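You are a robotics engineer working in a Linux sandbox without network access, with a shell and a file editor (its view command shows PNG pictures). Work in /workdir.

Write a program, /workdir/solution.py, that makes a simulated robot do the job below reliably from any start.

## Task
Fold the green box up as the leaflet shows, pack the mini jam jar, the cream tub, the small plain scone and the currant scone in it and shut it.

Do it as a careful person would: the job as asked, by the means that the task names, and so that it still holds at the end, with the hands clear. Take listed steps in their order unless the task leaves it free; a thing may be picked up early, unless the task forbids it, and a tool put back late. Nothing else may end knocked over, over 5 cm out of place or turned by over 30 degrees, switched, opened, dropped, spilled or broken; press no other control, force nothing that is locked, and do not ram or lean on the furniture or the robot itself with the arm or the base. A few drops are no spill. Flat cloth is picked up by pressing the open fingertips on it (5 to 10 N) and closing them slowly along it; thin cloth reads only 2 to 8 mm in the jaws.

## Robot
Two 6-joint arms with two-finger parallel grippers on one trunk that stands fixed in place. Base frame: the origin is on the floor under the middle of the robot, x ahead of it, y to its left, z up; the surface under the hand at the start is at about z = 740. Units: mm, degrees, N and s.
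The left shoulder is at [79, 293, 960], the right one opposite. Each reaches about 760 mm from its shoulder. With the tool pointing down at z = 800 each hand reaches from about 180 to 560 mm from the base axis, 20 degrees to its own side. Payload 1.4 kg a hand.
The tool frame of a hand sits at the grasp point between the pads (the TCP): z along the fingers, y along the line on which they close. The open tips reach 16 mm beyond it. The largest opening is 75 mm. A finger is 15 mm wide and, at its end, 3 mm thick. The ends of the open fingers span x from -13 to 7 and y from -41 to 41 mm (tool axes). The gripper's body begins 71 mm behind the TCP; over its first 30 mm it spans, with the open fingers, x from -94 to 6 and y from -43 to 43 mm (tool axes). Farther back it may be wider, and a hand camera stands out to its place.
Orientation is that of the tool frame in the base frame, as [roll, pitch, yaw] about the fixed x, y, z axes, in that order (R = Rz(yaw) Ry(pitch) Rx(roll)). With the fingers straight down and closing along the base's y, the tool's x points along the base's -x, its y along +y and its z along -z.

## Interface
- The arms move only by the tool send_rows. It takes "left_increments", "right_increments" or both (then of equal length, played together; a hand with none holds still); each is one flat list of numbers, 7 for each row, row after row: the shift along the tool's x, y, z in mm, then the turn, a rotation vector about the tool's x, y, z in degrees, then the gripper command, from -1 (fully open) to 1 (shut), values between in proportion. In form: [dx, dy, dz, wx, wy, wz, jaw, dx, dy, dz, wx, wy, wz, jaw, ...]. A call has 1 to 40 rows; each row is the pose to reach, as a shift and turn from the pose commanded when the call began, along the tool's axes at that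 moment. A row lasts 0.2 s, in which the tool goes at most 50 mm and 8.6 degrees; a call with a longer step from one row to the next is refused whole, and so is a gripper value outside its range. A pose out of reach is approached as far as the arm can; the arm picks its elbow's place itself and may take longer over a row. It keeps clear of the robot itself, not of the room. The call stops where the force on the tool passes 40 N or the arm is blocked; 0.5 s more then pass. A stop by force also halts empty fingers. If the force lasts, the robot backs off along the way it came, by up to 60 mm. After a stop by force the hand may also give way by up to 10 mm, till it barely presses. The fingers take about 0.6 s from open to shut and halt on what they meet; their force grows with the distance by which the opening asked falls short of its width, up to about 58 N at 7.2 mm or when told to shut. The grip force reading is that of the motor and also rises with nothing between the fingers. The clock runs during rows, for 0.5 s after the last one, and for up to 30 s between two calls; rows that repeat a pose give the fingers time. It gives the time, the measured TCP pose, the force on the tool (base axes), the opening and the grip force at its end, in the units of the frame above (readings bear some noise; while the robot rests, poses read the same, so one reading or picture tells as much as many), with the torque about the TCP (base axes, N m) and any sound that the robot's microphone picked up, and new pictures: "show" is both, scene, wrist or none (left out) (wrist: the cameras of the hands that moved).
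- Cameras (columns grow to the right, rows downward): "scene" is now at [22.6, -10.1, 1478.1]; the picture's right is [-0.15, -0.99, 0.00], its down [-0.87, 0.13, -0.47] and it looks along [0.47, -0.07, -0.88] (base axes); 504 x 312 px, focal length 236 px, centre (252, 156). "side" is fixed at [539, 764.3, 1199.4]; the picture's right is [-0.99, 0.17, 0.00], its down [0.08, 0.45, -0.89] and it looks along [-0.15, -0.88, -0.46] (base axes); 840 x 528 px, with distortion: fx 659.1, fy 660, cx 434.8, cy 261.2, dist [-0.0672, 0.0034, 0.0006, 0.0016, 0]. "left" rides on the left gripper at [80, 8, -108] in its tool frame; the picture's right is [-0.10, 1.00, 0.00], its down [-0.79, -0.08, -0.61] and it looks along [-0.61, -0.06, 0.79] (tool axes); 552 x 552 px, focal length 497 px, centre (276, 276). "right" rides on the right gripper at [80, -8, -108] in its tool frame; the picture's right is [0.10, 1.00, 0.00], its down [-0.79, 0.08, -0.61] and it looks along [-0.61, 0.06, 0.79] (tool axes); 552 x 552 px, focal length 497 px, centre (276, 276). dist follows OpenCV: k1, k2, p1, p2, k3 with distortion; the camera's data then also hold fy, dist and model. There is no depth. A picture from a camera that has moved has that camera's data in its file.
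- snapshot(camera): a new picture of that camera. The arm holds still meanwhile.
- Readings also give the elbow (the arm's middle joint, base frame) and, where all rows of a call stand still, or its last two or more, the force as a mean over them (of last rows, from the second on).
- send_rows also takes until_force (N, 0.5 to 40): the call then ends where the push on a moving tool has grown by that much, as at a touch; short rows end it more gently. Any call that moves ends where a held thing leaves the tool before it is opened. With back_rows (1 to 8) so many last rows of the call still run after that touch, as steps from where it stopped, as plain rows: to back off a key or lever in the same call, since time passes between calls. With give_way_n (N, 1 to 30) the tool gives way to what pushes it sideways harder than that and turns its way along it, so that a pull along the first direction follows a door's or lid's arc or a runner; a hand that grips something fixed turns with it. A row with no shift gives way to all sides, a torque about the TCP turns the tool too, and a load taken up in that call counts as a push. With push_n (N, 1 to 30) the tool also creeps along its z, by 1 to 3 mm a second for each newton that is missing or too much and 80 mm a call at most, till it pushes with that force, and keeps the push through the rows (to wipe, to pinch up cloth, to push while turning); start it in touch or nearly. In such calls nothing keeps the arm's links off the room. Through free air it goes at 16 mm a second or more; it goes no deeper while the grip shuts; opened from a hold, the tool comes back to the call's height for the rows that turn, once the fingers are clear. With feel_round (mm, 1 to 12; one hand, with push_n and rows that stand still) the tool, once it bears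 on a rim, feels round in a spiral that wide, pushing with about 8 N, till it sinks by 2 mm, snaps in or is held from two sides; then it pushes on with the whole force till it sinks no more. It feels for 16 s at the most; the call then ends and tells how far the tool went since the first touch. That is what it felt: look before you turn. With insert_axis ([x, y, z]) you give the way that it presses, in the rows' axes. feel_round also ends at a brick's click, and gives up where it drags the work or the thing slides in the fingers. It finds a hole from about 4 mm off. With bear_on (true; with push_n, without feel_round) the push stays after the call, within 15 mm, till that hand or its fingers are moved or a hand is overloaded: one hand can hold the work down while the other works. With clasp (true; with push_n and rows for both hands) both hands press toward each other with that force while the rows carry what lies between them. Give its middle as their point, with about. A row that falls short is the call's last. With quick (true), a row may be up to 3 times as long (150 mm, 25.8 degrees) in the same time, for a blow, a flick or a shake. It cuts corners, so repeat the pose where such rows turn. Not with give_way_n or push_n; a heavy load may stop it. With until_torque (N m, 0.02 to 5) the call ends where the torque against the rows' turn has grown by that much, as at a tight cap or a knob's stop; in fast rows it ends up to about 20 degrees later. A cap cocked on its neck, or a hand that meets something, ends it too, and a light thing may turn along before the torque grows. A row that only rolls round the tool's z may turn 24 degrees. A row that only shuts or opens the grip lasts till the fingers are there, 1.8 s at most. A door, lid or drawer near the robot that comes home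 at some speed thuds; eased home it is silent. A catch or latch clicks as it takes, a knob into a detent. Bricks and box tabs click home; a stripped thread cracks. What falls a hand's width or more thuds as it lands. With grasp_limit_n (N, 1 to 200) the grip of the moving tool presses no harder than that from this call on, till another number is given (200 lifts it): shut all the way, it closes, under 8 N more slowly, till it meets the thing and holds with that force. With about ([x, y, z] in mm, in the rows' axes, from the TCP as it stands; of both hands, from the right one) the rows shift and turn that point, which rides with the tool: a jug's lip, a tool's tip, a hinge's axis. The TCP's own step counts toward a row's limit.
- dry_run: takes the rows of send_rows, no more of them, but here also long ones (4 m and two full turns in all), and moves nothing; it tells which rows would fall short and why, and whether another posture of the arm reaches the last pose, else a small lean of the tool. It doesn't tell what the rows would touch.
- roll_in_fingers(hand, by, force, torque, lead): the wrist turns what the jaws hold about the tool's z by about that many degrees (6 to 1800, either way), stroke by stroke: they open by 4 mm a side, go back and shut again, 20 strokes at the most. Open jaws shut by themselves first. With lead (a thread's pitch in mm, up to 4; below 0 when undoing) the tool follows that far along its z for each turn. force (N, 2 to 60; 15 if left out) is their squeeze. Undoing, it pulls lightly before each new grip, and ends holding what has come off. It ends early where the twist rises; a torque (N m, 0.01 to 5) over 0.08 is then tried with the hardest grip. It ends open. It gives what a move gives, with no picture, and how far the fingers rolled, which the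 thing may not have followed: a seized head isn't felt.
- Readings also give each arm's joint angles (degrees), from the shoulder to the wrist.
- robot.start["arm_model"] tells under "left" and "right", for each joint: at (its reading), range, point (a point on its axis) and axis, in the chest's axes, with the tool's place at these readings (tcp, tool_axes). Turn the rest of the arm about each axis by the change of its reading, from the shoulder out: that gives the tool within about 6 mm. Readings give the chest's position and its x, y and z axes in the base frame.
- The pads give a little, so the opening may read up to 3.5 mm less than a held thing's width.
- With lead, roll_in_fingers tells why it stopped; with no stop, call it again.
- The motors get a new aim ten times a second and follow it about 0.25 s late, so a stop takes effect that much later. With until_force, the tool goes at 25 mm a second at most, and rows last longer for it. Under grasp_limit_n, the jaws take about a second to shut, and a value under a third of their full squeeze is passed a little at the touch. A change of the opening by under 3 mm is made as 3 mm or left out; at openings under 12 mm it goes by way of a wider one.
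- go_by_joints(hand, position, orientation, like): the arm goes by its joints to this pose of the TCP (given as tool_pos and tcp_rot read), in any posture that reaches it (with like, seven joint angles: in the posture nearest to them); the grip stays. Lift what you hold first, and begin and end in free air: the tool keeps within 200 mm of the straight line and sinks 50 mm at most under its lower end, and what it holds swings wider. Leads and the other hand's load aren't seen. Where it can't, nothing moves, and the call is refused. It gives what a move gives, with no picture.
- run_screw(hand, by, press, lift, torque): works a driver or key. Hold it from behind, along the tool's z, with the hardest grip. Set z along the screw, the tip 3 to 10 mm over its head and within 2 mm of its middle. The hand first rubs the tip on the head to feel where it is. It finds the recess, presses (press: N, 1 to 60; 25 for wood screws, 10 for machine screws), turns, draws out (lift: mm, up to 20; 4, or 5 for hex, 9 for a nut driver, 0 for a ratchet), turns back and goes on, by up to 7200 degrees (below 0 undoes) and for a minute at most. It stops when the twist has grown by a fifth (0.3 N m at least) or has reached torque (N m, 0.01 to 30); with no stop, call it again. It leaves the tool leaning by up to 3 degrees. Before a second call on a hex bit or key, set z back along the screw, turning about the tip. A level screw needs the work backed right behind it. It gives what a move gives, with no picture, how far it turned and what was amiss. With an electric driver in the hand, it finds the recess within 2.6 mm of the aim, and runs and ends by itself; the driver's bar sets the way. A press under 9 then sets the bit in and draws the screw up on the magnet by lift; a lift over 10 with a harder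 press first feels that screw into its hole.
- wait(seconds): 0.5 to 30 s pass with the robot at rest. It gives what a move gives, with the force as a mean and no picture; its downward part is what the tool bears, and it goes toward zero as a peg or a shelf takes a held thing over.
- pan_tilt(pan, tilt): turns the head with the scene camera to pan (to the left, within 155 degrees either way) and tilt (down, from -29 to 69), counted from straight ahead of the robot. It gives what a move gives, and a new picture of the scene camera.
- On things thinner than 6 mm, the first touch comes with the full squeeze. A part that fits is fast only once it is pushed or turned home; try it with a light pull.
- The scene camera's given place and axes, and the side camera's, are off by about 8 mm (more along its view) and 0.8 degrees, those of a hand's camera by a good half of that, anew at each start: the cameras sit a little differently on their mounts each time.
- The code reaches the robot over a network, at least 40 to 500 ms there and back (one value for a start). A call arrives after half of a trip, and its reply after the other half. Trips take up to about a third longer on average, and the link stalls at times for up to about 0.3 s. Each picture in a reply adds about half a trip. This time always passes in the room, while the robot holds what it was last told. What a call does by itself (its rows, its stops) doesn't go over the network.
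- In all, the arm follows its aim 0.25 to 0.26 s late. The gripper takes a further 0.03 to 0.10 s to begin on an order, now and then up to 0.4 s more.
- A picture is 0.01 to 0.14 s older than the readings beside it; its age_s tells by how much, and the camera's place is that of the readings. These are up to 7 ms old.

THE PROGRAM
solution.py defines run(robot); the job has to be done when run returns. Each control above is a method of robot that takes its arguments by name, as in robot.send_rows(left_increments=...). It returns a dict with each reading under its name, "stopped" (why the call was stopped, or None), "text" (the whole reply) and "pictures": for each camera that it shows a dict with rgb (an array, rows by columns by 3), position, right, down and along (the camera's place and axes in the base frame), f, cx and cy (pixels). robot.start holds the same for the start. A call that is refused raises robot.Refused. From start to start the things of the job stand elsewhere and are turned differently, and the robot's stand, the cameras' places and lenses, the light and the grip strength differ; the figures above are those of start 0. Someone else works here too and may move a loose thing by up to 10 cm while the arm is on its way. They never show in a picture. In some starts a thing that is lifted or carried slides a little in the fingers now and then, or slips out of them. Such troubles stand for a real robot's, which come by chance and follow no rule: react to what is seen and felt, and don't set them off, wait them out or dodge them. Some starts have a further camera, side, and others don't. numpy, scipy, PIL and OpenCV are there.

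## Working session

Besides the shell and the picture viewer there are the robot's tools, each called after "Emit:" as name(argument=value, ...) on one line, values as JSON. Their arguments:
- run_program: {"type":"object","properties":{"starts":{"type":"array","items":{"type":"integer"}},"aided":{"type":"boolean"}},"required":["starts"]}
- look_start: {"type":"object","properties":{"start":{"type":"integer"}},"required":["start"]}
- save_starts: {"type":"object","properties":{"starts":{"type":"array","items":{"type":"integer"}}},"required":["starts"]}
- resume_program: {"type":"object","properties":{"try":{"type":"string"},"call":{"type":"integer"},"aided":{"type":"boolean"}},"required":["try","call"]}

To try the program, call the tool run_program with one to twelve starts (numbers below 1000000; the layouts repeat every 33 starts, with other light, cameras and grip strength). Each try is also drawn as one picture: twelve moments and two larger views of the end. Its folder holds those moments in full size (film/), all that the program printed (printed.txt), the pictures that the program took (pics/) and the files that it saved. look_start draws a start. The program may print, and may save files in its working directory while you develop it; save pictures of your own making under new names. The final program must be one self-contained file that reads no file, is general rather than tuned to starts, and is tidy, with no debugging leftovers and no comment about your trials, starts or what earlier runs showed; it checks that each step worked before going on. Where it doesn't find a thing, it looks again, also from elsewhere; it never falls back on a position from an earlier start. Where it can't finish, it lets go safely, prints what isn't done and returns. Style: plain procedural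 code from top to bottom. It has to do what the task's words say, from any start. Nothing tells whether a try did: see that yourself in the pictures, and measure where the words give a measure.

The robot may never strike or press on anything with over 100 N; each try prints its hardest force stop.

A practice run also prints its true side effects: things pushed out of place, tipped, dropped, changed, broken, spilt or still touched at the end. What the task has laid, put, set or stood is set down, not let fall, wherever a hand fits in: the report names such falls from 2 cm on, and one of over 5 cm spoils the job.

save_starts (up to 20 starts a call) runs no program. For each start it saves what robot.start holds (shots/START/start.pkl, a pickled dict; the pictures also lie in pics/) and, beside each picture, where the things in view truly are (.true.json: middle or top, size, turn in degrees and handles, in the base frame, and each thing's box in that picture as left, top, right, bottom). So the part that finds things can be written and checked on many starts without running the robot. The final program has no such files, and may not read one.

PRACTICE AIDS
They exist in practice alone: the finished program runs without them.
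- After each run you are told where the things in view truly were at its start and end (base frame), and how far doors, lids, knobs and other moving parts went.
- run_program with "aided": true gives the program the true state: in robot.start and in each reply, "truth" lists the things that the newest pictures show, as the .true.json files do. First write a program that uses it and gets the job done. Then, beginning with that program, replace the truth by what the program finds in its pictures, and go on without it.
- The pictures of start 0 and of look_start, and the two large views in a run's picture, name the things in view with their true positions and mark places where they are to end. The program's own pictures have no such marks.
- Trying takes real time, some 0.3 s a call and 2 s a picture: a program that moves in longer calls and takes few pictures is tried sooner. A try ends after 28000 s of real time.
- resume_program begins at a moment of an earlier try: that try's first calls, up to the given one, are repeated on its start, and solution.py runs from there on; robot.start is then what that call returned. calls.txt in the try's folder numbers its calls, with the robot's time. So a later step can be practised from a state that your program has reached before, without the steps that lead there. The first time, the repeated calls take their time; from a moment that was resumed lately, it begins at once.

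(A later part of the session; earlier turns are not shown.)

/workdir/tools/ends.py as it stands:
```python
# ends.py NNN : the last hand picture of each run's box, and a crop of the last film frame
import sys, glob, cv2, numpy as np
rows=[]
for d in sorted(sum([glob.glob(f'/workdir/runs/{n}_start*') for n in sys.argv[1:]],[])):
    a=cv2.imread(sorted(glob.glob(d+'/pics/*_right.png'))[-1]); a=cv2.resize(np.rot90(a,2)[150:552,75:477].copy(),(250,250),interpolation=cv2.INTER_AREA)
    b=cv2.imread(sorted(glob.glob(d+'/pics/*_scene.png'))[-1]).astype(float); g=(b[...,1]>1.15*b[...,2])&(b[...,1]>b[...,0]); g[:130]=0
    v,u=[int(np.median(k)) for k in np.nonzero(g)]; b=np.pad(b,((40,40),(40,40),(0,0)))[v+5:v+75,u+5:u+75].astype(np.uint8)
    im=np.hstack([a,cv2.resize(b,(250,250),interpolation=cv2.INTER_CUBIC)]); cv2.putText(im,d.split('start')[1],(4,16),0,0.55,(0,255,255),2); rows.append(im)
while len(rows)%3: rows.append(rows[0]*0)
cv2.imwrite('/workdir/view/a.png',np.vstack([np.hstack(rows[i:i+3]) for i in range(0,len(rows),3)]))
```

```bash
cd /workdir; ls tools dev exp
```

```text
dev:
__pycache__
body.py
core.py
data.py
devtools.py
fake.py
half.txt
kin.py
layouts.pkl
lib0.py
lib1.py
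maps.py
mk_layouts.py
overlay.py
sim.py
t_find.py
t_tips.py
vis0.py
world.py

exp:
e1.py
e10.py
e2.py
e20.py
e3.py
e4.py
e5.py
e6.py
e7.py
e8.py
e9.py
lib.py

tools:
build.py
cal.py
cal2.py
cal3.py
ends.py
f.sh
fitall.py
geo.py
kp.py
l.sh
last.sh
lg.sh
ll.sh
mont.py
mv.py
outl.py
sub.py
t.py
top.py
x.sh
```

Emit:
run_program(starts=[990,994,1008,1013,991,993,999,1001])

```text
start 990: the program ran to its end; ended at 1113 s after 496 calls; force stops 0; side effects: none; picture: runs/097_start990/film.png
truly, at the start (base frame, mm): green box middle [370.0, 30.0, 741.0], turned -78.0 degrees; mini jam jar middle [456.0, -272.0, 761.0], turned -39.0 degrees; green box inside top [374.0, 31.0, 743.0], turned -78.0 degrees; cream tub middle [361.0, -325.0, 757.0], turned 85.0 degrees; small plain scone middle [455.0, 258.0, 758.0], turned 121.0 degrees; currant scone middle [578.0, 277.0, 758.0], turned 146.0 degrees; green box right front ear middle [304.0, -113.0, 741.0], turned to -0.0 degrees (shut 90.0, open 0.0); green box left outer wall middle [343.0, 164.0, 741.0], turned to 0.0 degrees (shut 90.0, open 0.0); green box left wall top middle [335.0, 200.0, 741.0], turned to 0.0 degrees (shut 90.0, open 0.0); green box left inner wall middle [328.0, 235.0, 741.0], turned to 0.0 degrees (shut 90.0, open 0.0); green box left back ear middle [436.0, 174.0, 741.0], turned to 0.0 degrees (shut 90.0, open 0.0); green box right outer wall middle [397.0, -103.0, 741.0], turned to 0.0 degrees (shut 90.0, open 0.0); green box right wall top middle [404.0, -139.0, 741.0], turned to 0.0 degrees (shut 90.0, open 0.0); green box right inner wall middle [412.0, -174.0, 741.0], turned to 0.0 degrees (shut 90.0, open 0.0); green box left front ear middle [253.0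, 137.0, 741.0], turned to -0.0 degrees (shut 90.0, open 0.0); green box front wall middle [278.0, 11.0, 741.0], turned to 0.0 degrees (shut 90.0, open 0.0)
truly, at the end (base frame, mm): green box middle [401.0, -23.0, 741.0], turned -91.0 degrees; mini jam jar middle [425.0, -44.0, 764.0], turned -45.0 degrees; green box inside top [405.0, -23.0, 743.0], turned -91.0 degrees; cream tub middle [424.0, 17.0, 760.0], turned 107.0 degrees; small plain scone middle [374.0, -5.0, 761.0], turned 126.0 degrees; currant scone middle [371.0, -67.0, 761.0], turned 146.0 degrees; striped candy cane middle [299.0, 384.0, 786.0], turned -90.0 degrees; pointed fir biscuit middle [349.0, 422.0, 791.0], turned -90.0 degrees; gingerbread fence middle [299.0, 468.0, 770.0], turned -90.0 degrees; gingerbread chimney middle [399.0, 387.0, 784.0], turned -90.0 degrees; flat-topped fir biscuit middle [349.0, 518.0, 785.0], turned -90.0 degrees; gingerbread side wall middle [399.0, 501.0, 784.0], turned -90.0 degrees; red door biscuit middle [299.0, 551.0, 777.0], turned -90.0 degrees; gingerbread roof panel middle [449.0, 470.0, 798.0], turned -90.0 degrees; slotted biscuit stand middle [399.0, 470.0, 751.0], turned -90.0 degrees; doorway gable middle [499.0, 470.0, 815.0], turned -90.0 degrees
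truly, parts that move: green box right front ear turns from 90 (shut) to 0 (open) degrees: -0 at the start, -74.1 to 172 on the way, 89.5 at the end; green box left outer wall turns from 90 (shut) to 0 (open) degrees: 0 at the start, 0 to 90.4 on the way, 89.6 at the end; green box left wall top turns from 90 (shut) to 0 (open) degrees: 0 at the start, 0 to 99.4 on the way, 81.9 at the end; green box left inner wall turns from 90 (shut) to 0 (open) degrees: 0 at the start, 0 to 111 on the way, 97.4 at the end; green box left back ear turns from 90 (shut) to 0 (open) degrees: 0 at the start, -1.2 to 170 on the way, 89.6 at the end; green box right outer wall turns from 90 (shut) to 0 (open) degrees: 0 at the start, 0 to 90.4 on the way, 89.6 at the end; green box right wall top turns from 90 (shut) to 0 (open) degrees: 0 at the start, 0 to 98.7 on the way, 81.8 at the end; green box right inner wall turns from 90 (shut) to 0 (open) degrees: 0 at the start, -0.1 to 105.6 on the way, 97.5 at the end

start 994: the program ran to its end; ended at 973 s after 481 calls; force stops 0; side effects: none; picture: runs/097_start994/film.png
truly, at the start (base frame, mm): green box middle [445.0, 59.0, 741.0], turned -79.0 degrees; mini jam jar middle [374.0, -241.0, 761.0], turned 53.0 degrees; green box inside top [449.0, 60.0, 743.0], turned -79.0 degrees; cream tub middle [462.0, -248.0, 757.0], turned -144.0 degrees; small plain scone middle [606.0, 343.0, 758.0], turned 78.0 degrees; currant scone middle [445.0, 377.0, 758.0], turned -150.0 degrees; striped candy cane middle [349.0, 534.0, 786.0], turned -90.0 degrees; gingerbread fence middle [349.0, 618.0, 770.0], turned -90.0 degrees; pointed fir biscuit middle [399.0, 572.0, 791.0], turned -90.0 degrees; gingerbread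 chimney middle [449.0, 537.0, 784.0], turned -90.0 degrees; flat-topped fir biscuit middle [399.0, 668.0, 785.0], turned -90.0 degrees; red door biscuit middle [349.0, 701.0, 777.0], turned -90.0 degrees; gingerbread side wall middle [449.0, 651.0, 784.0], turned -90.0 degrees; slotted biscuit stand middle [449.0, 620.0, 751.0], turned -90.0 degrees; gingerbread roof panel middle [499.0, 620.0, 798.0], turned -90.0 degrees; green box right front ear middle [377.0, -83.0, 741.0], turned to -0.0 degrees (shut 90.0, open 0.0)
truly, at the end (base frame, mm): green box middle [374.0, 45.0, 741.0], turned -90.0 degrees; mini jam jar middle [401.0, 85.0, 764.0], turned 44.0 degrees; green box inside top [378.0, 45.0, 743.0], turned -90.0 degrees; cream tub middle [396.0, 24.0, 760.0], turned -147.0 degrees; small plain scone middle [350.0, 61.0, 761.0], turned 76.0 degrees; currant scone middle [350.0, 1.0, 761.0], turned -162.0 degrees; striped candy cane middle [349.0, 534.0, 786.0], turned -90.0 degrees; pointed fir biscuit middle [399.0, 572.0, 791.0], turned -90.0 degrees; gingerbread chimney middle [449.0, 537.0, 784.0], turned -90.0 degrees; gingerbread fence middle [349.0, 618.0, 770.0], turned -90.0 degrees; green box left wall top middle [374.0, 145.0, 808.0], turned to 83.1 degrees (shut 90.0, open 0.0); flat-topped fir biscuit middle [399.0, 668.0, 785.0], turned -90.0 degrees; green box left front ear middle [340.0, 145.0, 773.0], turned to 89.6 degrees (shut 90.0, open 0.0); gingerbread side wall middle [449.0, 651.0, 784.0], turned -90.0 degrees; gingerbread roof panel middle [499.0, 620.0, 798.0], turned -90.0 degrees; green box left outer wall middle [374.0, 149.0, 775.0], turned to 89.6 degrees (shut 90.0, open 0.0)
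truly, parts that move: green box right front ear turns from 90 (shut) to 0 (open) degrees: -0 at the start, -73.6 to 172 on the way, 89.5 at the end; green box front wall turns from 90 (shut) to 0 (open) degrees: 0 at the start, 0 to 159.9 on the way, 89.6 at the end; green box right outer wall turns from 90 (shut) to 0 (open) degrees: 0 at the start, 0 to 90.4 on the way, 89.6 at the end; green box right wall top turns from 90 (shut) to 0 (open) degrees: 0 at the start, -0.2 to 99.3 on the way, 82.6 at the end; green box right inner wall turns from 90 (shut) to 0 (open) degrees: 0 at the start, -0.2 to 107.9 on the way, 96.7 at the end; green box left front ear turns from 90 (shut) to 0 (open) degrees: -0 at the start, -73.6 to 172 on the way, 89.6 at the end; green box left inner wall turns from 90 (shut) to 0 (open) degrees: 0 at the start, 0 to 107.8 on the way, 96.2 at the end; green box left wall top turns from 90 (shut) to 0 (open) degrees: 0 at the start, 0 to 98.8 on the way, 83.1 at the end

start 1008: the program ran to its end; ended at 922 s after 456 calls; force stops 0; side effects: none; picture: runs/097_start1008/film.png
truly, at the start (base frame, mm): green box middle [407.0, 86.0, 741.0], turned -67.0 degrees; mini jam jar middle [585.0, -174.0, 761.0], turned -96.0 degrees; green box inside top [411.0, 87.0, 743.0], turned -67.0 degrees; cream tub middle [542.0, -253.0, 757.0], turned -158.0 degrees; small plain scone middle [693.0, 331.0, 758.0], turned 124.0 degrees; currant scone middle [427.0, 429.0, 758.0], turned 156.0 degrees; green box left wall top middle [340.0, 245.0, 741.0], turned to 0.0 degrees (shut 90.0, open 0.0); green box left inner wall middle [326.0, 278.0, 741.0], turned to 0.0 degrees (shut 90.0, open 0.0); green box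 right front ear middle [371.0, -68.0, 741.0], turned to -0.0 degrees (shut 90.0, open 0.0); green box left outer wall middle [354.0, 211.0, 741.0], turned to 0.0 degrees (shut 90.0, open 0.0); green box left front ear middle [272.0, 167.0, 741.0], turned to -0.0 degrees (shut 90.0, open 0.0); green box left back ear middle [444.0, 239.0, 741.0], turned to 0.0 degrees (shut 90.0, open 0.0); green box front wall middle [321.0, 49.0, 741.0], turned to 0.0 degrees (shut 90.0, open 0.0); green box right outer wall middle [461.0, -40.0, 741.0], turned to 0.0 degrees (shut 90.0, open 0.0); green box right wall top middle [475.0, -74.0, 741.0], turned to 0.0 degrees (shut 90.0, open 0.0); green box right inner wall middle [489.0, -107.0, 741.0], turned to 0.0 degrees (shut 90.0, open 0.0)
truly, at the end (base frame, mm): green box middle [401.0, 104.0, 741.0], turned -92.0 degrees; mini jam jar middle [379.0, 60.0, 764.0], turned -114.0 degrees; green box inside top [405.0, 104.0, 743.0], turned -92.0 degrees; cream tub middle [421.0, 87.0, 760.0], turned -166.0 degrees; small plain scone middle [428.0, 150.0, 761.0], turned 122.0 degrees; currant scone middle [375.0, 123.0, 761.0], turned 135.0 degrees; striped candy cane middle [399.0, 534.0, 786.0], turned -90.0 degrees; green box left wall top middle [405.0, 204.0, 808.0], turned to 81.5 degrees (shut 90.0, open 0.0); pointed fir biscuit middle [449.0, 572.0, 791.0], turned -90.0 degrees; green box left front ear middle [371.0, 205.0, 774.0], turned to 89.5 degrees (shut 90.0, open 0.0); gingerbread chimney middle [499.0, 537.0, 784.0], turned -90.0 degrees; gingerbread fence middle [399.0, 618.0, 770.0], turned -90.0 degrees; green box left outer wall middle [405.0, 207.0, 775.0], turned to 89.6 degrees (shut 90.0, open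 0.0); green box left lid wing middle [405.0, 196.0, 781.0], turned to 90.3 degrees (shut 90.0, open 0.0); green box left inner wall middle [405.0, 200.0, 776.0], turned to 97.8 degrees (shut 90.0, open 0.0); green box left back ear middle [438.0, 203.0, 773.0], turned to 89.6 degrees (shut 90.0, open 0.0)
truly, parts that move: green box left wall top turns from 90 (shut) to 0 (open) degrees: 0 at the start, 0 to 98.5 on the way, 81.5 at the end; green box left inner wall turns from 90 (shut) to 0 (open) degrees: 0 at the start, 0 to 107.5 on the way, 97.8 at the end; green box right front ear turns from 90 (shut) to 0 (open) degrees: -0 at the start, -70.9 to 172 on the way, 89.5 at the end; green box left outer wall turns from 90 (shut) to 0 (open) degrees: 0 at the start, 0 to 90.4 on the way, 89.6 at the end; green box left front ear turns from 90 (shut) to 0 (open) degrees: -0 at the start, -70.9 to 172 on the way, 89.5 at the end; green box left back ear turns from 90 (shut) to 0 (open) degrees: 0 at the start, -0.1 to 171.1 on the way, 89.6 at the end; green box front wall turns from 90 (shut) to 0 (open) degrees: 0 at the start, 0 to 159.1 on the way, 89.2 at the end; green box right outer wall turns from 90 (shut) to 0 (open) degrees: 0 at the start, 0 to 90.4 on the way, 89.6 at the end

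start 1013: the program ran to its end; ended at 994 s after 491 calls; force stops 0; side effects: none; picture: runs/097_start1013/film.png
truly, at the start (base frame, mm): green box middle [444.0, 213.0, 742.0], turned -59.0 degrees; mini jam jar middle [505.0, -182.0, 761.0], turned 75.0 degrees; green box inside top [447.0, 215.0, 743.0], turned -59.0 degrees; cream tub middle [433.0, -154.0, 757.0], turned -9.0 degrees; small plain scone middle [620.0, 322.0, 761.0], turned -52.0 degrees; currant scone middle [627.0, 425.0, 761.0], turned 0.0 degrees; green box left wall top middle [356.0, 362.0, 742.0], turned to -0.0 degrees (shut 90.0, open 0.0); green box left outer wall middle [374.0, 331.0, 742.0], turned to 0.0 degrees (shut 90.0, open 0.0); green box left inner wall middle [337.0, 393.0, 742.0], turned to 0.0 degrees (shut 90.0, open 0.0); green box left front ear middle [299.0, 275.0, 741.0], turned to 0.0 degrees (shut 90.0, open 0.0); green box left back ear middle [459.0, 370.0, 742.0], turned to 0.0 degrees (shut 90.0, open 0.0); striped candy cane middle [399.0, 534.0, 786.0], turned -90.0 degrees; green box right front ear middle [428.0, 56.0, 742.0], turned to -0.0 degrees (shut 90.0, open 0.0); green box front wall middle [362.0, 165.0, 741.0], turned to 0.0 degrees (shut 90.0, open 0.0); green box back wall middle [525.0, 261.0, 741.0], turned to -0.0 degrees (shut 90.0, open 0.0); gingerbread chimney middle [499.0, 537.0, 784.0], turned -90.0 degrees
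truly, at the end (base frame, mm): green box middle [391.0, 28.0, 741.0], turned -91.0 degrees; mini jam jar middle [415.0, 5.0, 764.0], turned 58.0 degrees; green box inside top [395.0, 28.0, 743.0], turned -91.0 degrees; cream tub middle [366.0, 43.0, 760.0], turned -25.0 degrees; small plain scone middle [366.0, -18.0, 761.0], turned -56.0 degrees; currant scone middle [413.0, 73.0, 761.0], turned -11.0 degrees; striped candy cane middle [399.0, 534.0, 786.0], turned -90.0 degrees; pointed fir biscuit middle [449.0, 572.0, 791.0], turned -90.0 degrees; gingerbread chimney middle [499.0, 537.0, 784.0], turned -90.0 degrees; gingerbread fence middle [399.0, 618.0, 770.0], turned -90.0 degrees; green box left wall top middle [393.0, 128.0, 808.0], turned to 81.7 degrees (shut 90.0, open 0.0); flat-topped fir biscuit middle [449.0, 668.0, 785.0], turned -90.0 degrees; green box left front ear middle [358.0, 129.0, 774.0], turned to 89.6 degrees (shut 90.0, open 0.0); red door biscuit middle [399.0, 701.0, 777.0], turned -90.0 degrees; green box left outer wall middle [393.0, 132.0, 775.0], turned to 89.6 degrees (shut 90.0, open 0.0); gingerbread side wall middle [499.0, 651.0, 784.0], turned -90.0 degrees
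truly, parts that move: green box left wall top turns from 90 (shut) to 0 (open) degrees: -0 at the start, -0 to 98.5 on the way, 81.7 at the end; green box left outer wall turns from 90 (shut) to 0 (open) degrees: 0 at the start, 0 to 90.4 on the way, 89.6 at the end; green box left inner wall turns from 90 (shut) to 0 (open) degrees: 0 at the start, 0 to 104.3 on the way, 97.6 at the end; green box left front ear turns from 90 (shut) to 0 (open) degrees: 0 at the start, -73.4 to 172 on the way, 89.6 at the end; green box left back ear turns from 90 (shut) to 0 (open) degrees: 0 at the start, -0.3 to 171.7 on the way, 89.6 at the end; green box right front ear turns from 90 (shut) to 0 (open) degrees: -0 at the start, -73.4 to 172 on the way, 89.5 at the end; green box front wall turns from 90 (shut) to 0 (open) degrees: 0 at the start, 0 to 160 on the way, 89.2 at the end; green box back wall turns from 90 (shut) to 0 (open) degrees: -0 at the start, -0 to 91.2 on the way, 91.1 at the end

start 991: the program ran to its end; ended at 1124 s after 490 calls; force stops 0; side effects: none; picture: runs/097_start991/film.png
truly, at the start (base frame, mm): green box middle [499.0, 203.0, 742.0], turned 135.0 degrees; mini jam jar middle [411.0, -196.0, 761.0], turned 112.0 degrees; green box inside top [496.0, 201.0, 743.0], turned 135.0 degrees; cream tub middle [520.0, -319.0, 757.0], turned -59.0 degrees; small plain scone middle [421.0, 407.0, 758.0], turned -68.0 degrees; currant scone middle [651.0, 391.0, 758.0], turned 141.0 degrees; green box tuck flap middle [304.0, 6.0, 742.0], turned to 0.0 degrees (shut 90.0, open 0.0); green box lid middle [367.0, 70.0, 742.0], turned to -0.0 degrees (shut 90.0, open 0.0); green box right back ear middle [342.0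, 226.0, 742.0], turned to -0.0 degrees (shut 90.0, open 0.0); green box right lid wing middle [283.0, 151.0, 742.0], turned to -0.0 degrees (shut 90.0, open 0.0); green box right outer wall middle [401.0, 299.0, 742.0], turned to 0.0 degrees (shut 90.0, open 0.0); green box right wall top middle [375.0, 325.0, 742.0], turned to -0.0 degrees (shut 90.0, open 0.0); green box right inner wall middle [350.0, 350.0, 742.0], turned to -0.0 degrees (shut 90.0, open 0.0); green box left lid wing middle [450.0, -13.0, 742.0], turned to -0.0 degrees (shut 90.0, open 0.0); green box back wall middle [432.0, 136.0, 742.0], turned to 0.0 degrees (shut 90.0, open 0.0); green box right front ear middle [473.0, 359.0, 742.0], turned to -0.0 degrees (shut 90.0, open 0.0)
truly, at the end (base frame, mm): green box middle [378.0, 82.0, 741.0], turned -89.0 degrees; mini jam jar middle [354.0, 36.0, 764.0], turned 92.0 degrees; green box inside top [382.0, 82.0, 743.0], turned -89.0 degrees; cream tub middle [354.0, 97.0, 760.0], turned -57.0 degrees; small plain scone middle [400.0, 68.0, 761.0], turned -105.0 degrees; currant scone middle [396.0, 128.0, 761.0], turned 134.0 degrees; striped candy cane middle [349.0, 484.0, 786.0], turned -90.0 degrees; pointed fir biscuit middle [399.0, 522.0, 791.0], turned -90.0 degrees; gingerbread chimney middle [449.0, 487.0, 784.0], turned -90.0 degrees; gingerbread fence middle [349.0, 568.0, 770.0], turned -90.0 degrees; green box left wall top middle [377.0, 182.0, 808.0], turned to 86.7 degrees (shut 90.0, open 0.0); flat-topped fir biscuit middle [399.0, 618.0, 785.0], turned -90.0 degrees; green box left front ear middle [342.0, 182.0, 774.0], turned to 89.6 degrees (shut 90.0, open 0.0); red door biscuit middle [349.0, 651.0, 777.0], turned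 -90.0 degrees; gingerbread side wall middle [449.0, 601.0, 784.0], turned -90.0 degrees; green box left outer wall middle [377.0, 185.0, 775.0], turned to 89.6 degrees (shut 90.0, open 0.0)
truly, parts that move: green box tuck flap turns from 90 (shut) to 0 (open) degrees: 0 at the start, -1.6 to 112.7 on the way, 88.6 at the end; green box lid turns from 90 (shut) to 0 (open) degrees: -0 at the start, -7 to 91.1 on the way, 91 at the end; green box right back ear turns from 90 (shut) to 0 (open) degrees: -0 at the start, -0 to 172 on the way, 89.6 at the end; green box right lid wing turns from 90 (shut) to 0 (open) degrees: -0 at the start, -0 to 172 on the way, 91.5 at the end; green box right outer wall turns from 90 (shut) to 0 (open) degrees: 0 at the start, -0.1 to 90.4 on the way, 89.6 at the end; green box right wall top turns from 90 (shut) to 0 (open) degrees: -0 at the start, -0.7 to 99.1 on the way, 82.7 at the end; green box right inner wall turns from 90 (shut) to 0 (open) degrees: -0 at the start, -0.6 to 111.4 on the way, 96.7 at the end; green box left lid wing turns from 90 (shut) to 0 (open) degrees: -0 at the start, -0 to 172 on the way, 91.1 at the end

start 993: the program ran to its end; ended at 1086 s after 463 calls; force stops 0; side effects: none; picture: runs/097_start993/film.png
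truly, at the start (base frame, mm): green box middle [367.0, 187.0, 741.0], turned -85.0 degrees; mini jam jar middle [506.0, -106.0, 761.0], turned -11.0 degrees; green box inside top [371.0, 187.0, 743.0], turned -85.0 degrees; cream tub middle [505.0, -225.0, 757.0], turned -126.0 degrees; small plain scone middle [498.0, 451.0, 758.0], turned -72.0 degrees; currant scone middle [601.0, 431.0, 758.0], turned 138.0 degrees; striped candy cane middle [349.0, 534.0, 786.0], turned -90.0 degrees; gingerbread fence middle [349.0, 618.0, 770.0], turned -90.0 degrees; pointed fir biscuit middle [399.0, 572.0, 791.0], turned -90.0 degrees; green box left inner wall middle [350.0, 395.0, 741.0], turned to 0.0 degrees (shut 90.0, open 0.0); gingerbread chimney middle [449.0, 537.0, 784.0], turned -90.0 degrees; red door biscuit middle [349.0, 701.0, 777.0], turned -90.0 degrees; flat-topped fir biscuit middle [399.0, 668.0, 785.0], turned -90.0 degrees; green box left front ear middle [264.0, 307.0, 741.0], turned to -0.0 degrees (shut 90.0, open 0.0); green box left wall top middle [353.0, 359.0, 741.0], turned to 0.0 degrees (shut 90.0, open 0.0); gingerbread side wall middle [449.0, 651.0, 784.0], turned -90.0 degrees
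truly, at the end (base frame, mm): green box middle [380.0, 67.0, 741.0], turned -91.0 degrees; mini jam jar middle [403.0, 46.0, 764.0], turned -36.0 degrees; green box inside top [384.0, 66.0, 743.0], turned -91.0 degrees; cream tub middle [355.0, 23.0, 760.0], turned -132.0 degrees; small plain scone middle [403.0, 109.0, 761.0], turned -91.0 degrees; currant scone middle [354.0, 87.0, 761.0], turned 123.0 degrees; striped candy cane middle [349.0, 534.0, 786.0], turned -90.0 degrees; pointed fir biscuit middle [399.0, 572.0, 791.0], turned -90.0 degrees; gingerbread chimney middle [449.0, 537.0, 784.0], turned -90.0 degrees; gingerbread fence middle [349.0, 618.0, 770.0], turned -90.0 degrees; green box left wall top middle [382.0, 167.0, 808.0], turned to 82.8 degrees (shut 90.0, open 0.0); green box left front ear middle [348.0, 167.0, 774.0], turned to 89.7 degrees (shut 90.0, open 0.0); green box left outer wall middle [383.0, 170.0, 775.0], turned to 89.6 degrees (shut 90.0, open 0.0); green box left inner wall middle [382.0, 163.0, 776.0], turned to 96.6 degrees (shut 90.0, open 0.0); green box left lid wing middle [383.0, 158.0, 781.0], turned to 91.4 degrees (shut 90.0, open 0.0); flat-topped fir biscuit middle [399.0, 668.0, 785.0], turned -90.0 degrees
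truly, parts that move: green box left inner wall turns from 90 (shut) to 0 (open) degrees: 0 at the start, 0 to 107.1 on the way, 96.6 at the end; green box left front ear turns from 90 (shut) to 0 (open) degrees: -0 at the start, -73.2 to 172 on the way, 89.7 at the end; green box left wall top turns from 90 (shut) to 0 (open) degrees: 0 at the start, -0.1 to 99.6 on the way, 82.8 at the end; green box left outer wall turns from 90 (shut) to 0 (open) degrees: 0 at the start, 0 to 90.4 on the way, 89.6 at the end; green box left back ear turns from 90 (shut) to 0 (open) degrees: 0 at the start, 0 to 171.2 on the way, 89.6 at the end; green box front wall turns from 90 (shut) to 0 (open) degrees: 0 at the start, 0 to 159.8 on the way, 89.2 at the end; green box back wall turns from 90 (shut) to 0 (open) degrees: -0 at the start, -0 to 91.1 on the way, 91.1 at the end; green box right outer wall turns from 90 (shut) to 0 (open) degrees: 0 at the start, 0 to 90.4 on the way, 89.6 at the end

start 999: the program ran to its end; ended at 66 s after 35 calls; force stops 0; side effects: none; picture: runs/097_start999/film.png
truly, at the start (base frame, mm): green box middle [369.0, 68.0, 741.0], turned -87.0 degrees; mini jam jar middle [497.0, -440.0, 761.0], turned 75.0 degrees; green box inside top [373.0, 68.0, 743.0], turned -87.0 degrees; cream tub middle [461.0, -287.0, 757.0], turned 24.0 degrees; small plain scone middle [526.0, 155.0, 761.0], turned 69.0 degrees; currant scone middle [483.0, 289.0, 758.0], turned -28.0 degrees; green box front wall middle [274.0, 64.0, 742.0], turned to 0.0 degrees (shut 90.0, open 0.0); green box left front ear middle [270.0, 191.0, 741.0], turned to -0.0 degrees (shut 90.0, open 0.0); green box left outer wall middle [362.0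, 204.0, 741.0], turned to 0.0 degrees (shut 90.0, open 0.0); green box right front ear middle [281.0, -64.0, 742.0], turned to -0.0 degrees (shut 90.0, open 0.0); green box left wall top middle [361.0, 241.0, 741.0], turned to 0.0 degrees (shut 90.0, open 0.0); green box left inner wall middle [359.0, 276.0, 742.0], turned to 0.0 degrees (shut 90.0, open 0.0); green box right outer wall middle [375.0, -68.0, 741.0], turned to -0.0 degrees (shut 90.0, open 0.0); green box back wall middle [463.0, 72.0, 741.0], turned to -0.0 degrees (shut 90.0, open 0.0); green box left back ear middle [456.0, 200.0, 741.0], turned to 0.0 degrees (shut 90.0, open 0.0); green box right wall top middle [377.0, -105.0, 741.0], turned to -0.0 degrees (shut 90.0, open 0.0)
truly, at the end (base frame, mm): green box middle [369.0, 68.0, 741.0], turned -87.0 degrees; mini jam jar middle [497.0, -440.0, 761.0], turned 75.0 degrees; green box inside top [373.0, 68.0, 743.0], turned -87.0 degrees; cream tub middle [461.0, -287.0, 757.0], turned 24.0 degrees; small plain scone middle [526.0, 155.0, 761.0], turned 69.0 degrees; currant scone middle [483.0, 289.0, 758.0], turned -28.0 degrees; striped candy cane middle [299.0, 384.0, 786.0], turned -90.0 degrees; pointed fir biscuit middle [349.0, 422.0, 791.0], turned -90.0 degrees; gingerbread fence middle [299.0, 468.0, 770.0], turned -90.0 degrees; gingerbread chimney middle [399.0, 387.0, 784.0], turned -90.0 degrees; flat-topped fir biscuit middle [349.0, 518.0, 785.0], turned -90.0 degrees; gingerbread side wall middle [399.0, 501.0, 784.0], turned -90.0 degrees; red door biscuit middle [299.0, 551.0, 777.0], turned -90.0 degrees; gingerbread roof panel middle [449.0, 470.0, 798.0], turned -90.0 degrees; slotted biscuit stand middle [399.0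, 470.0, 751.0], turned -90.0 degrees; doorway gable middle [499.0, 470.0, 815.0], turned -90.0 degrees
truly, parts that move: green box front wall turns from 90 (shut) to 0 (open) degrees: 0 at the start, 0 to 0 on the way, 0 at the end; green box left front ear turns from 90 (shut) to 0 (open) degrees: -0 at the start, -0 to -0 on the way, -0 at the end; green box left outer wall turns from 90 (shut) to 0 (open) degrees: 0 at the start, 0 to 0 on the way, 0 at the end; green box right front ear turns from 90 (shut) to 0 (open) degrees: -0 at the start, -0 to -0 on the way, -0 at the end; green box left wall top turns from 90 (shut) to 0 (open) degrees: 0 at the start, 0 to 0 on the way, 0 at the end; green box left inner wall turns from 90 (shut) to 0 (open) degrees: 0 at the start, 0 to 0 on the way, 0 at the end; green box right outer wall turns from 90 (shut) to 0 (open) degrees: -0 at the start, -0 to -0 on the way, -0 at the end; green box back wall turns from 90 (shut) to 0 (open) degrees: -0 at the start, -0 to -0 on the way, -0 at the end
Not done: the box is not laid out, folded, packed, shut. Reason: the second scone is not to be seen.

start 1001: the program ran to its end; ended at 992 s after 470 calls; force stops 0; side effects: none; picture: runs/097_start1001/film.png
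truly, at the start (base frame, mm): green box middle [327.0, -141.0, 742.0], turned -129.0 degrees; mini jam jar middle [515.0, -304.0, 764.0], turned 146.0 degrees; green box inside top [330.0, -144.0, 743.0], turned -129.0 degrees; cream tub middle [368.0, -336.0, 760.0], turned 103.0 degrees; small plain scone middle [402.0, 213.0, 758.0], turned 104.0 degrees; currant scone middle [385.0, 293.0, 758.0], turned 158.0 degrees; green box right back ear middle [319.0, -299.0, 742.0], turned to 0.0 degrees (shut 90.0, open 0.0); green box back wall middle [401.0, -201.0, 741.0], turned to -0.0 degrees (shut 90.0, open 0.0); green box right outer wall middle [241.0, -248.0, 742.0], turned to 0.0 degrees (shut 90.0, open 0.0); green box right lid wing middle [400.0, -350.0, 741.0], turned to -0.0 degrees (shut 90.0, open 0.0); green box right wall top middle [218.0, -276.0, 742.0], turned to -0.0 degrees (shut 90.0, open 0.0); green box left front ear middle [335.0, 16.0, 741.0], turned to -0.0 degrees (shut 90.0, open 0.0); green box lid middle [473.0, -259.0, 741.0], turned to 0.0 degrees (shut 90.0, open 0.0); green box right inner wall middle [196.0, -304.0, 742.0], turned to 0.0 degrees (shut 90.0, open 0.0); green box front wall middle [254.0, -82.0, 741.0], turned to 0.0 degrees (shut 90.0, open 0.0); green box right front ear middle [174.0, -182.0, 741.0], turned to 0.0 degrees (shut 90.0, open 0.0)
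truly, at the end (base frame, mm): green box middle [377.0, -22.0, 741.0], turned -90.0 degrees; mini jam jar middle [401.0, -43.0, 764.0], turned 147.0 degrees; green box inside top [381.0, -22.0, 743.0], turned -90.0 degrees; cream tub middle [401.0, 17.0, 760.0], turned 114.0 degrees; small plain scone middle [353.0, -5.0, 761.0], turned 122.0 degrees; currant scone middle [348.0, -66.0, 761.0], turned 161.0 degrees; striped candy cane middle [299.0, 384.0, 786.0], turned -90.0 degrees; pointed fir biscuit middle [349.0, 422.0, 791.0], turned -90.0 degrees; gingerbread fence middle [299.0, 468.0, 770.0], turned -90.0 degrees; gingerbread chimney middle [399.0, 387.0, 784.0], turned -90.0 degrees; flat-topped fir biscuit middle [349.0, 518.0, 785.0], turned -90.0 degrees; red door biscuit middle [299.0, 551.0, 777.0], turned -90.0 degrees; gingerbread side wall middle [399.0, 501.0, 784.0], turned -90.0 degrees; gingerbread roof panel middle [449.0, 470.0, 798.0], turned -90.0 degrees; slotted biscuit stand middle [399.0, 470.0, 751.0], turned -90.0 degrees; doorway gable middle [499.0, 470.0, 815.0], turned -90.0 degrees
truly, parts that move: green box right back ear turns from 90 (shut) to 0 (open) degrees: 0 at the start, 0 to 172 on the way, 89.6 at the end; green box back wall turns from 90 (shut) to 0 (open) degrees: -0 at the start, -0.1 to 91.1 on the way, 91.1 at the end; green box right outer wall turns from 90 (shut) to 0 (open) degrees: 0 at the start, -0.1 to 90.4 on the way, 89.6 at the end; green box right lid wing turns from 90 (shut) to 0 (open) degrees: -0 at the start, -0 to 172 on the way, 90.9 at the end; green box right wall top turns from 90 (shut) to 0 (open) degrees: -0 at the start, -0 to 98.5 on the way, 82.2 at the end; green box left front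 ear turns from 90 (shut) to 0 (open) degrees: -0 at the start, -75.8 to 172 on the way, 89.6 at the end; green box lid turns from 90 (shut) to 0 (open) degrees: 0 at the start, -8.8 to 91.1 on the way, 91 at the end; green box right inner wall turns from 90 (shut) to 0 (open) degrees: 0 at the start, 0 to 108.7 on the way, 97.2 at the end
```

```bash
cd /workdir && cp solution.py baseline_097.py && rm -f view/a.png && python3 tools/ends.py 097 && cat runs/097_start999/calls.txt | cut -c1-200 | head -50; ls runs/097_start999/pics; cat runs/097_start999/printed.txt
```

```text
1 1.6 s go_by_joints
2 2.7 s go_by_joints
3 3.9 s pan_tilt
4 4.0 s snapshot
5 7.8 s send_rows
6 7.9 s snapshot
7 11.4 s send_rows
8 11.5 s snapshot
9 14.9 s send_rows
10 15.0 s snapshot
11 19.9 s send_rows
12 20.0 s snapshot
13 25.3 s send_rows
14 25.4 s snapshot
15 28.9 s send_rows
16 29.0 s snapshot
17 33.6 s send_rows
18 35.3 s wait
19 35.4 s snapshot
20 39.0 s send_rows
21 39.0 s snapshot
22 42.4 s send_rows
23 42.4 s snapshot
24 47.4 s send_rows
25 47.5 s snapshot
26 52.6 s send_rows
27 52.6 s snapshot
28 56.5 s send_rows
29 56.6 s snapshot
30 57.5 s snapshot
31 59.1 s pan_tilt
32 60.9 s pan_tilt
33 62.4 s pan_tilt
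34 64.1 s send_rows
35 65.6 s send_rows
000_left.json
000_left.png
000_right.json
000_right.png
000_scene.json
000_scene.png
000_side.json
000_side.png
003_scene.json
003_scene.png
004_scene.json
004_scene.png
006_left.json
006_left.png
009_left.json
009_left.png
011_left.json
011_left.png
014_left.json
014_left.png
017_left.json
017_left.png
019_scene.json
019_scene.png
023_right.json
023_right.png
025_right.json
025_right.png
028_right.json
028_right.png
030_right.json
030_right.png
034_right.json
034_right.png
036_scene.json
036_scene.png
037_scene.json
037_scene.png
038_scene.json
038_scene.png
039_scene.json
039_scene.png
040_scene.json
040_scene.png
Not done: the box is not laid out, folded, packed, shut. Reason: the second scone is not to be seen.
```

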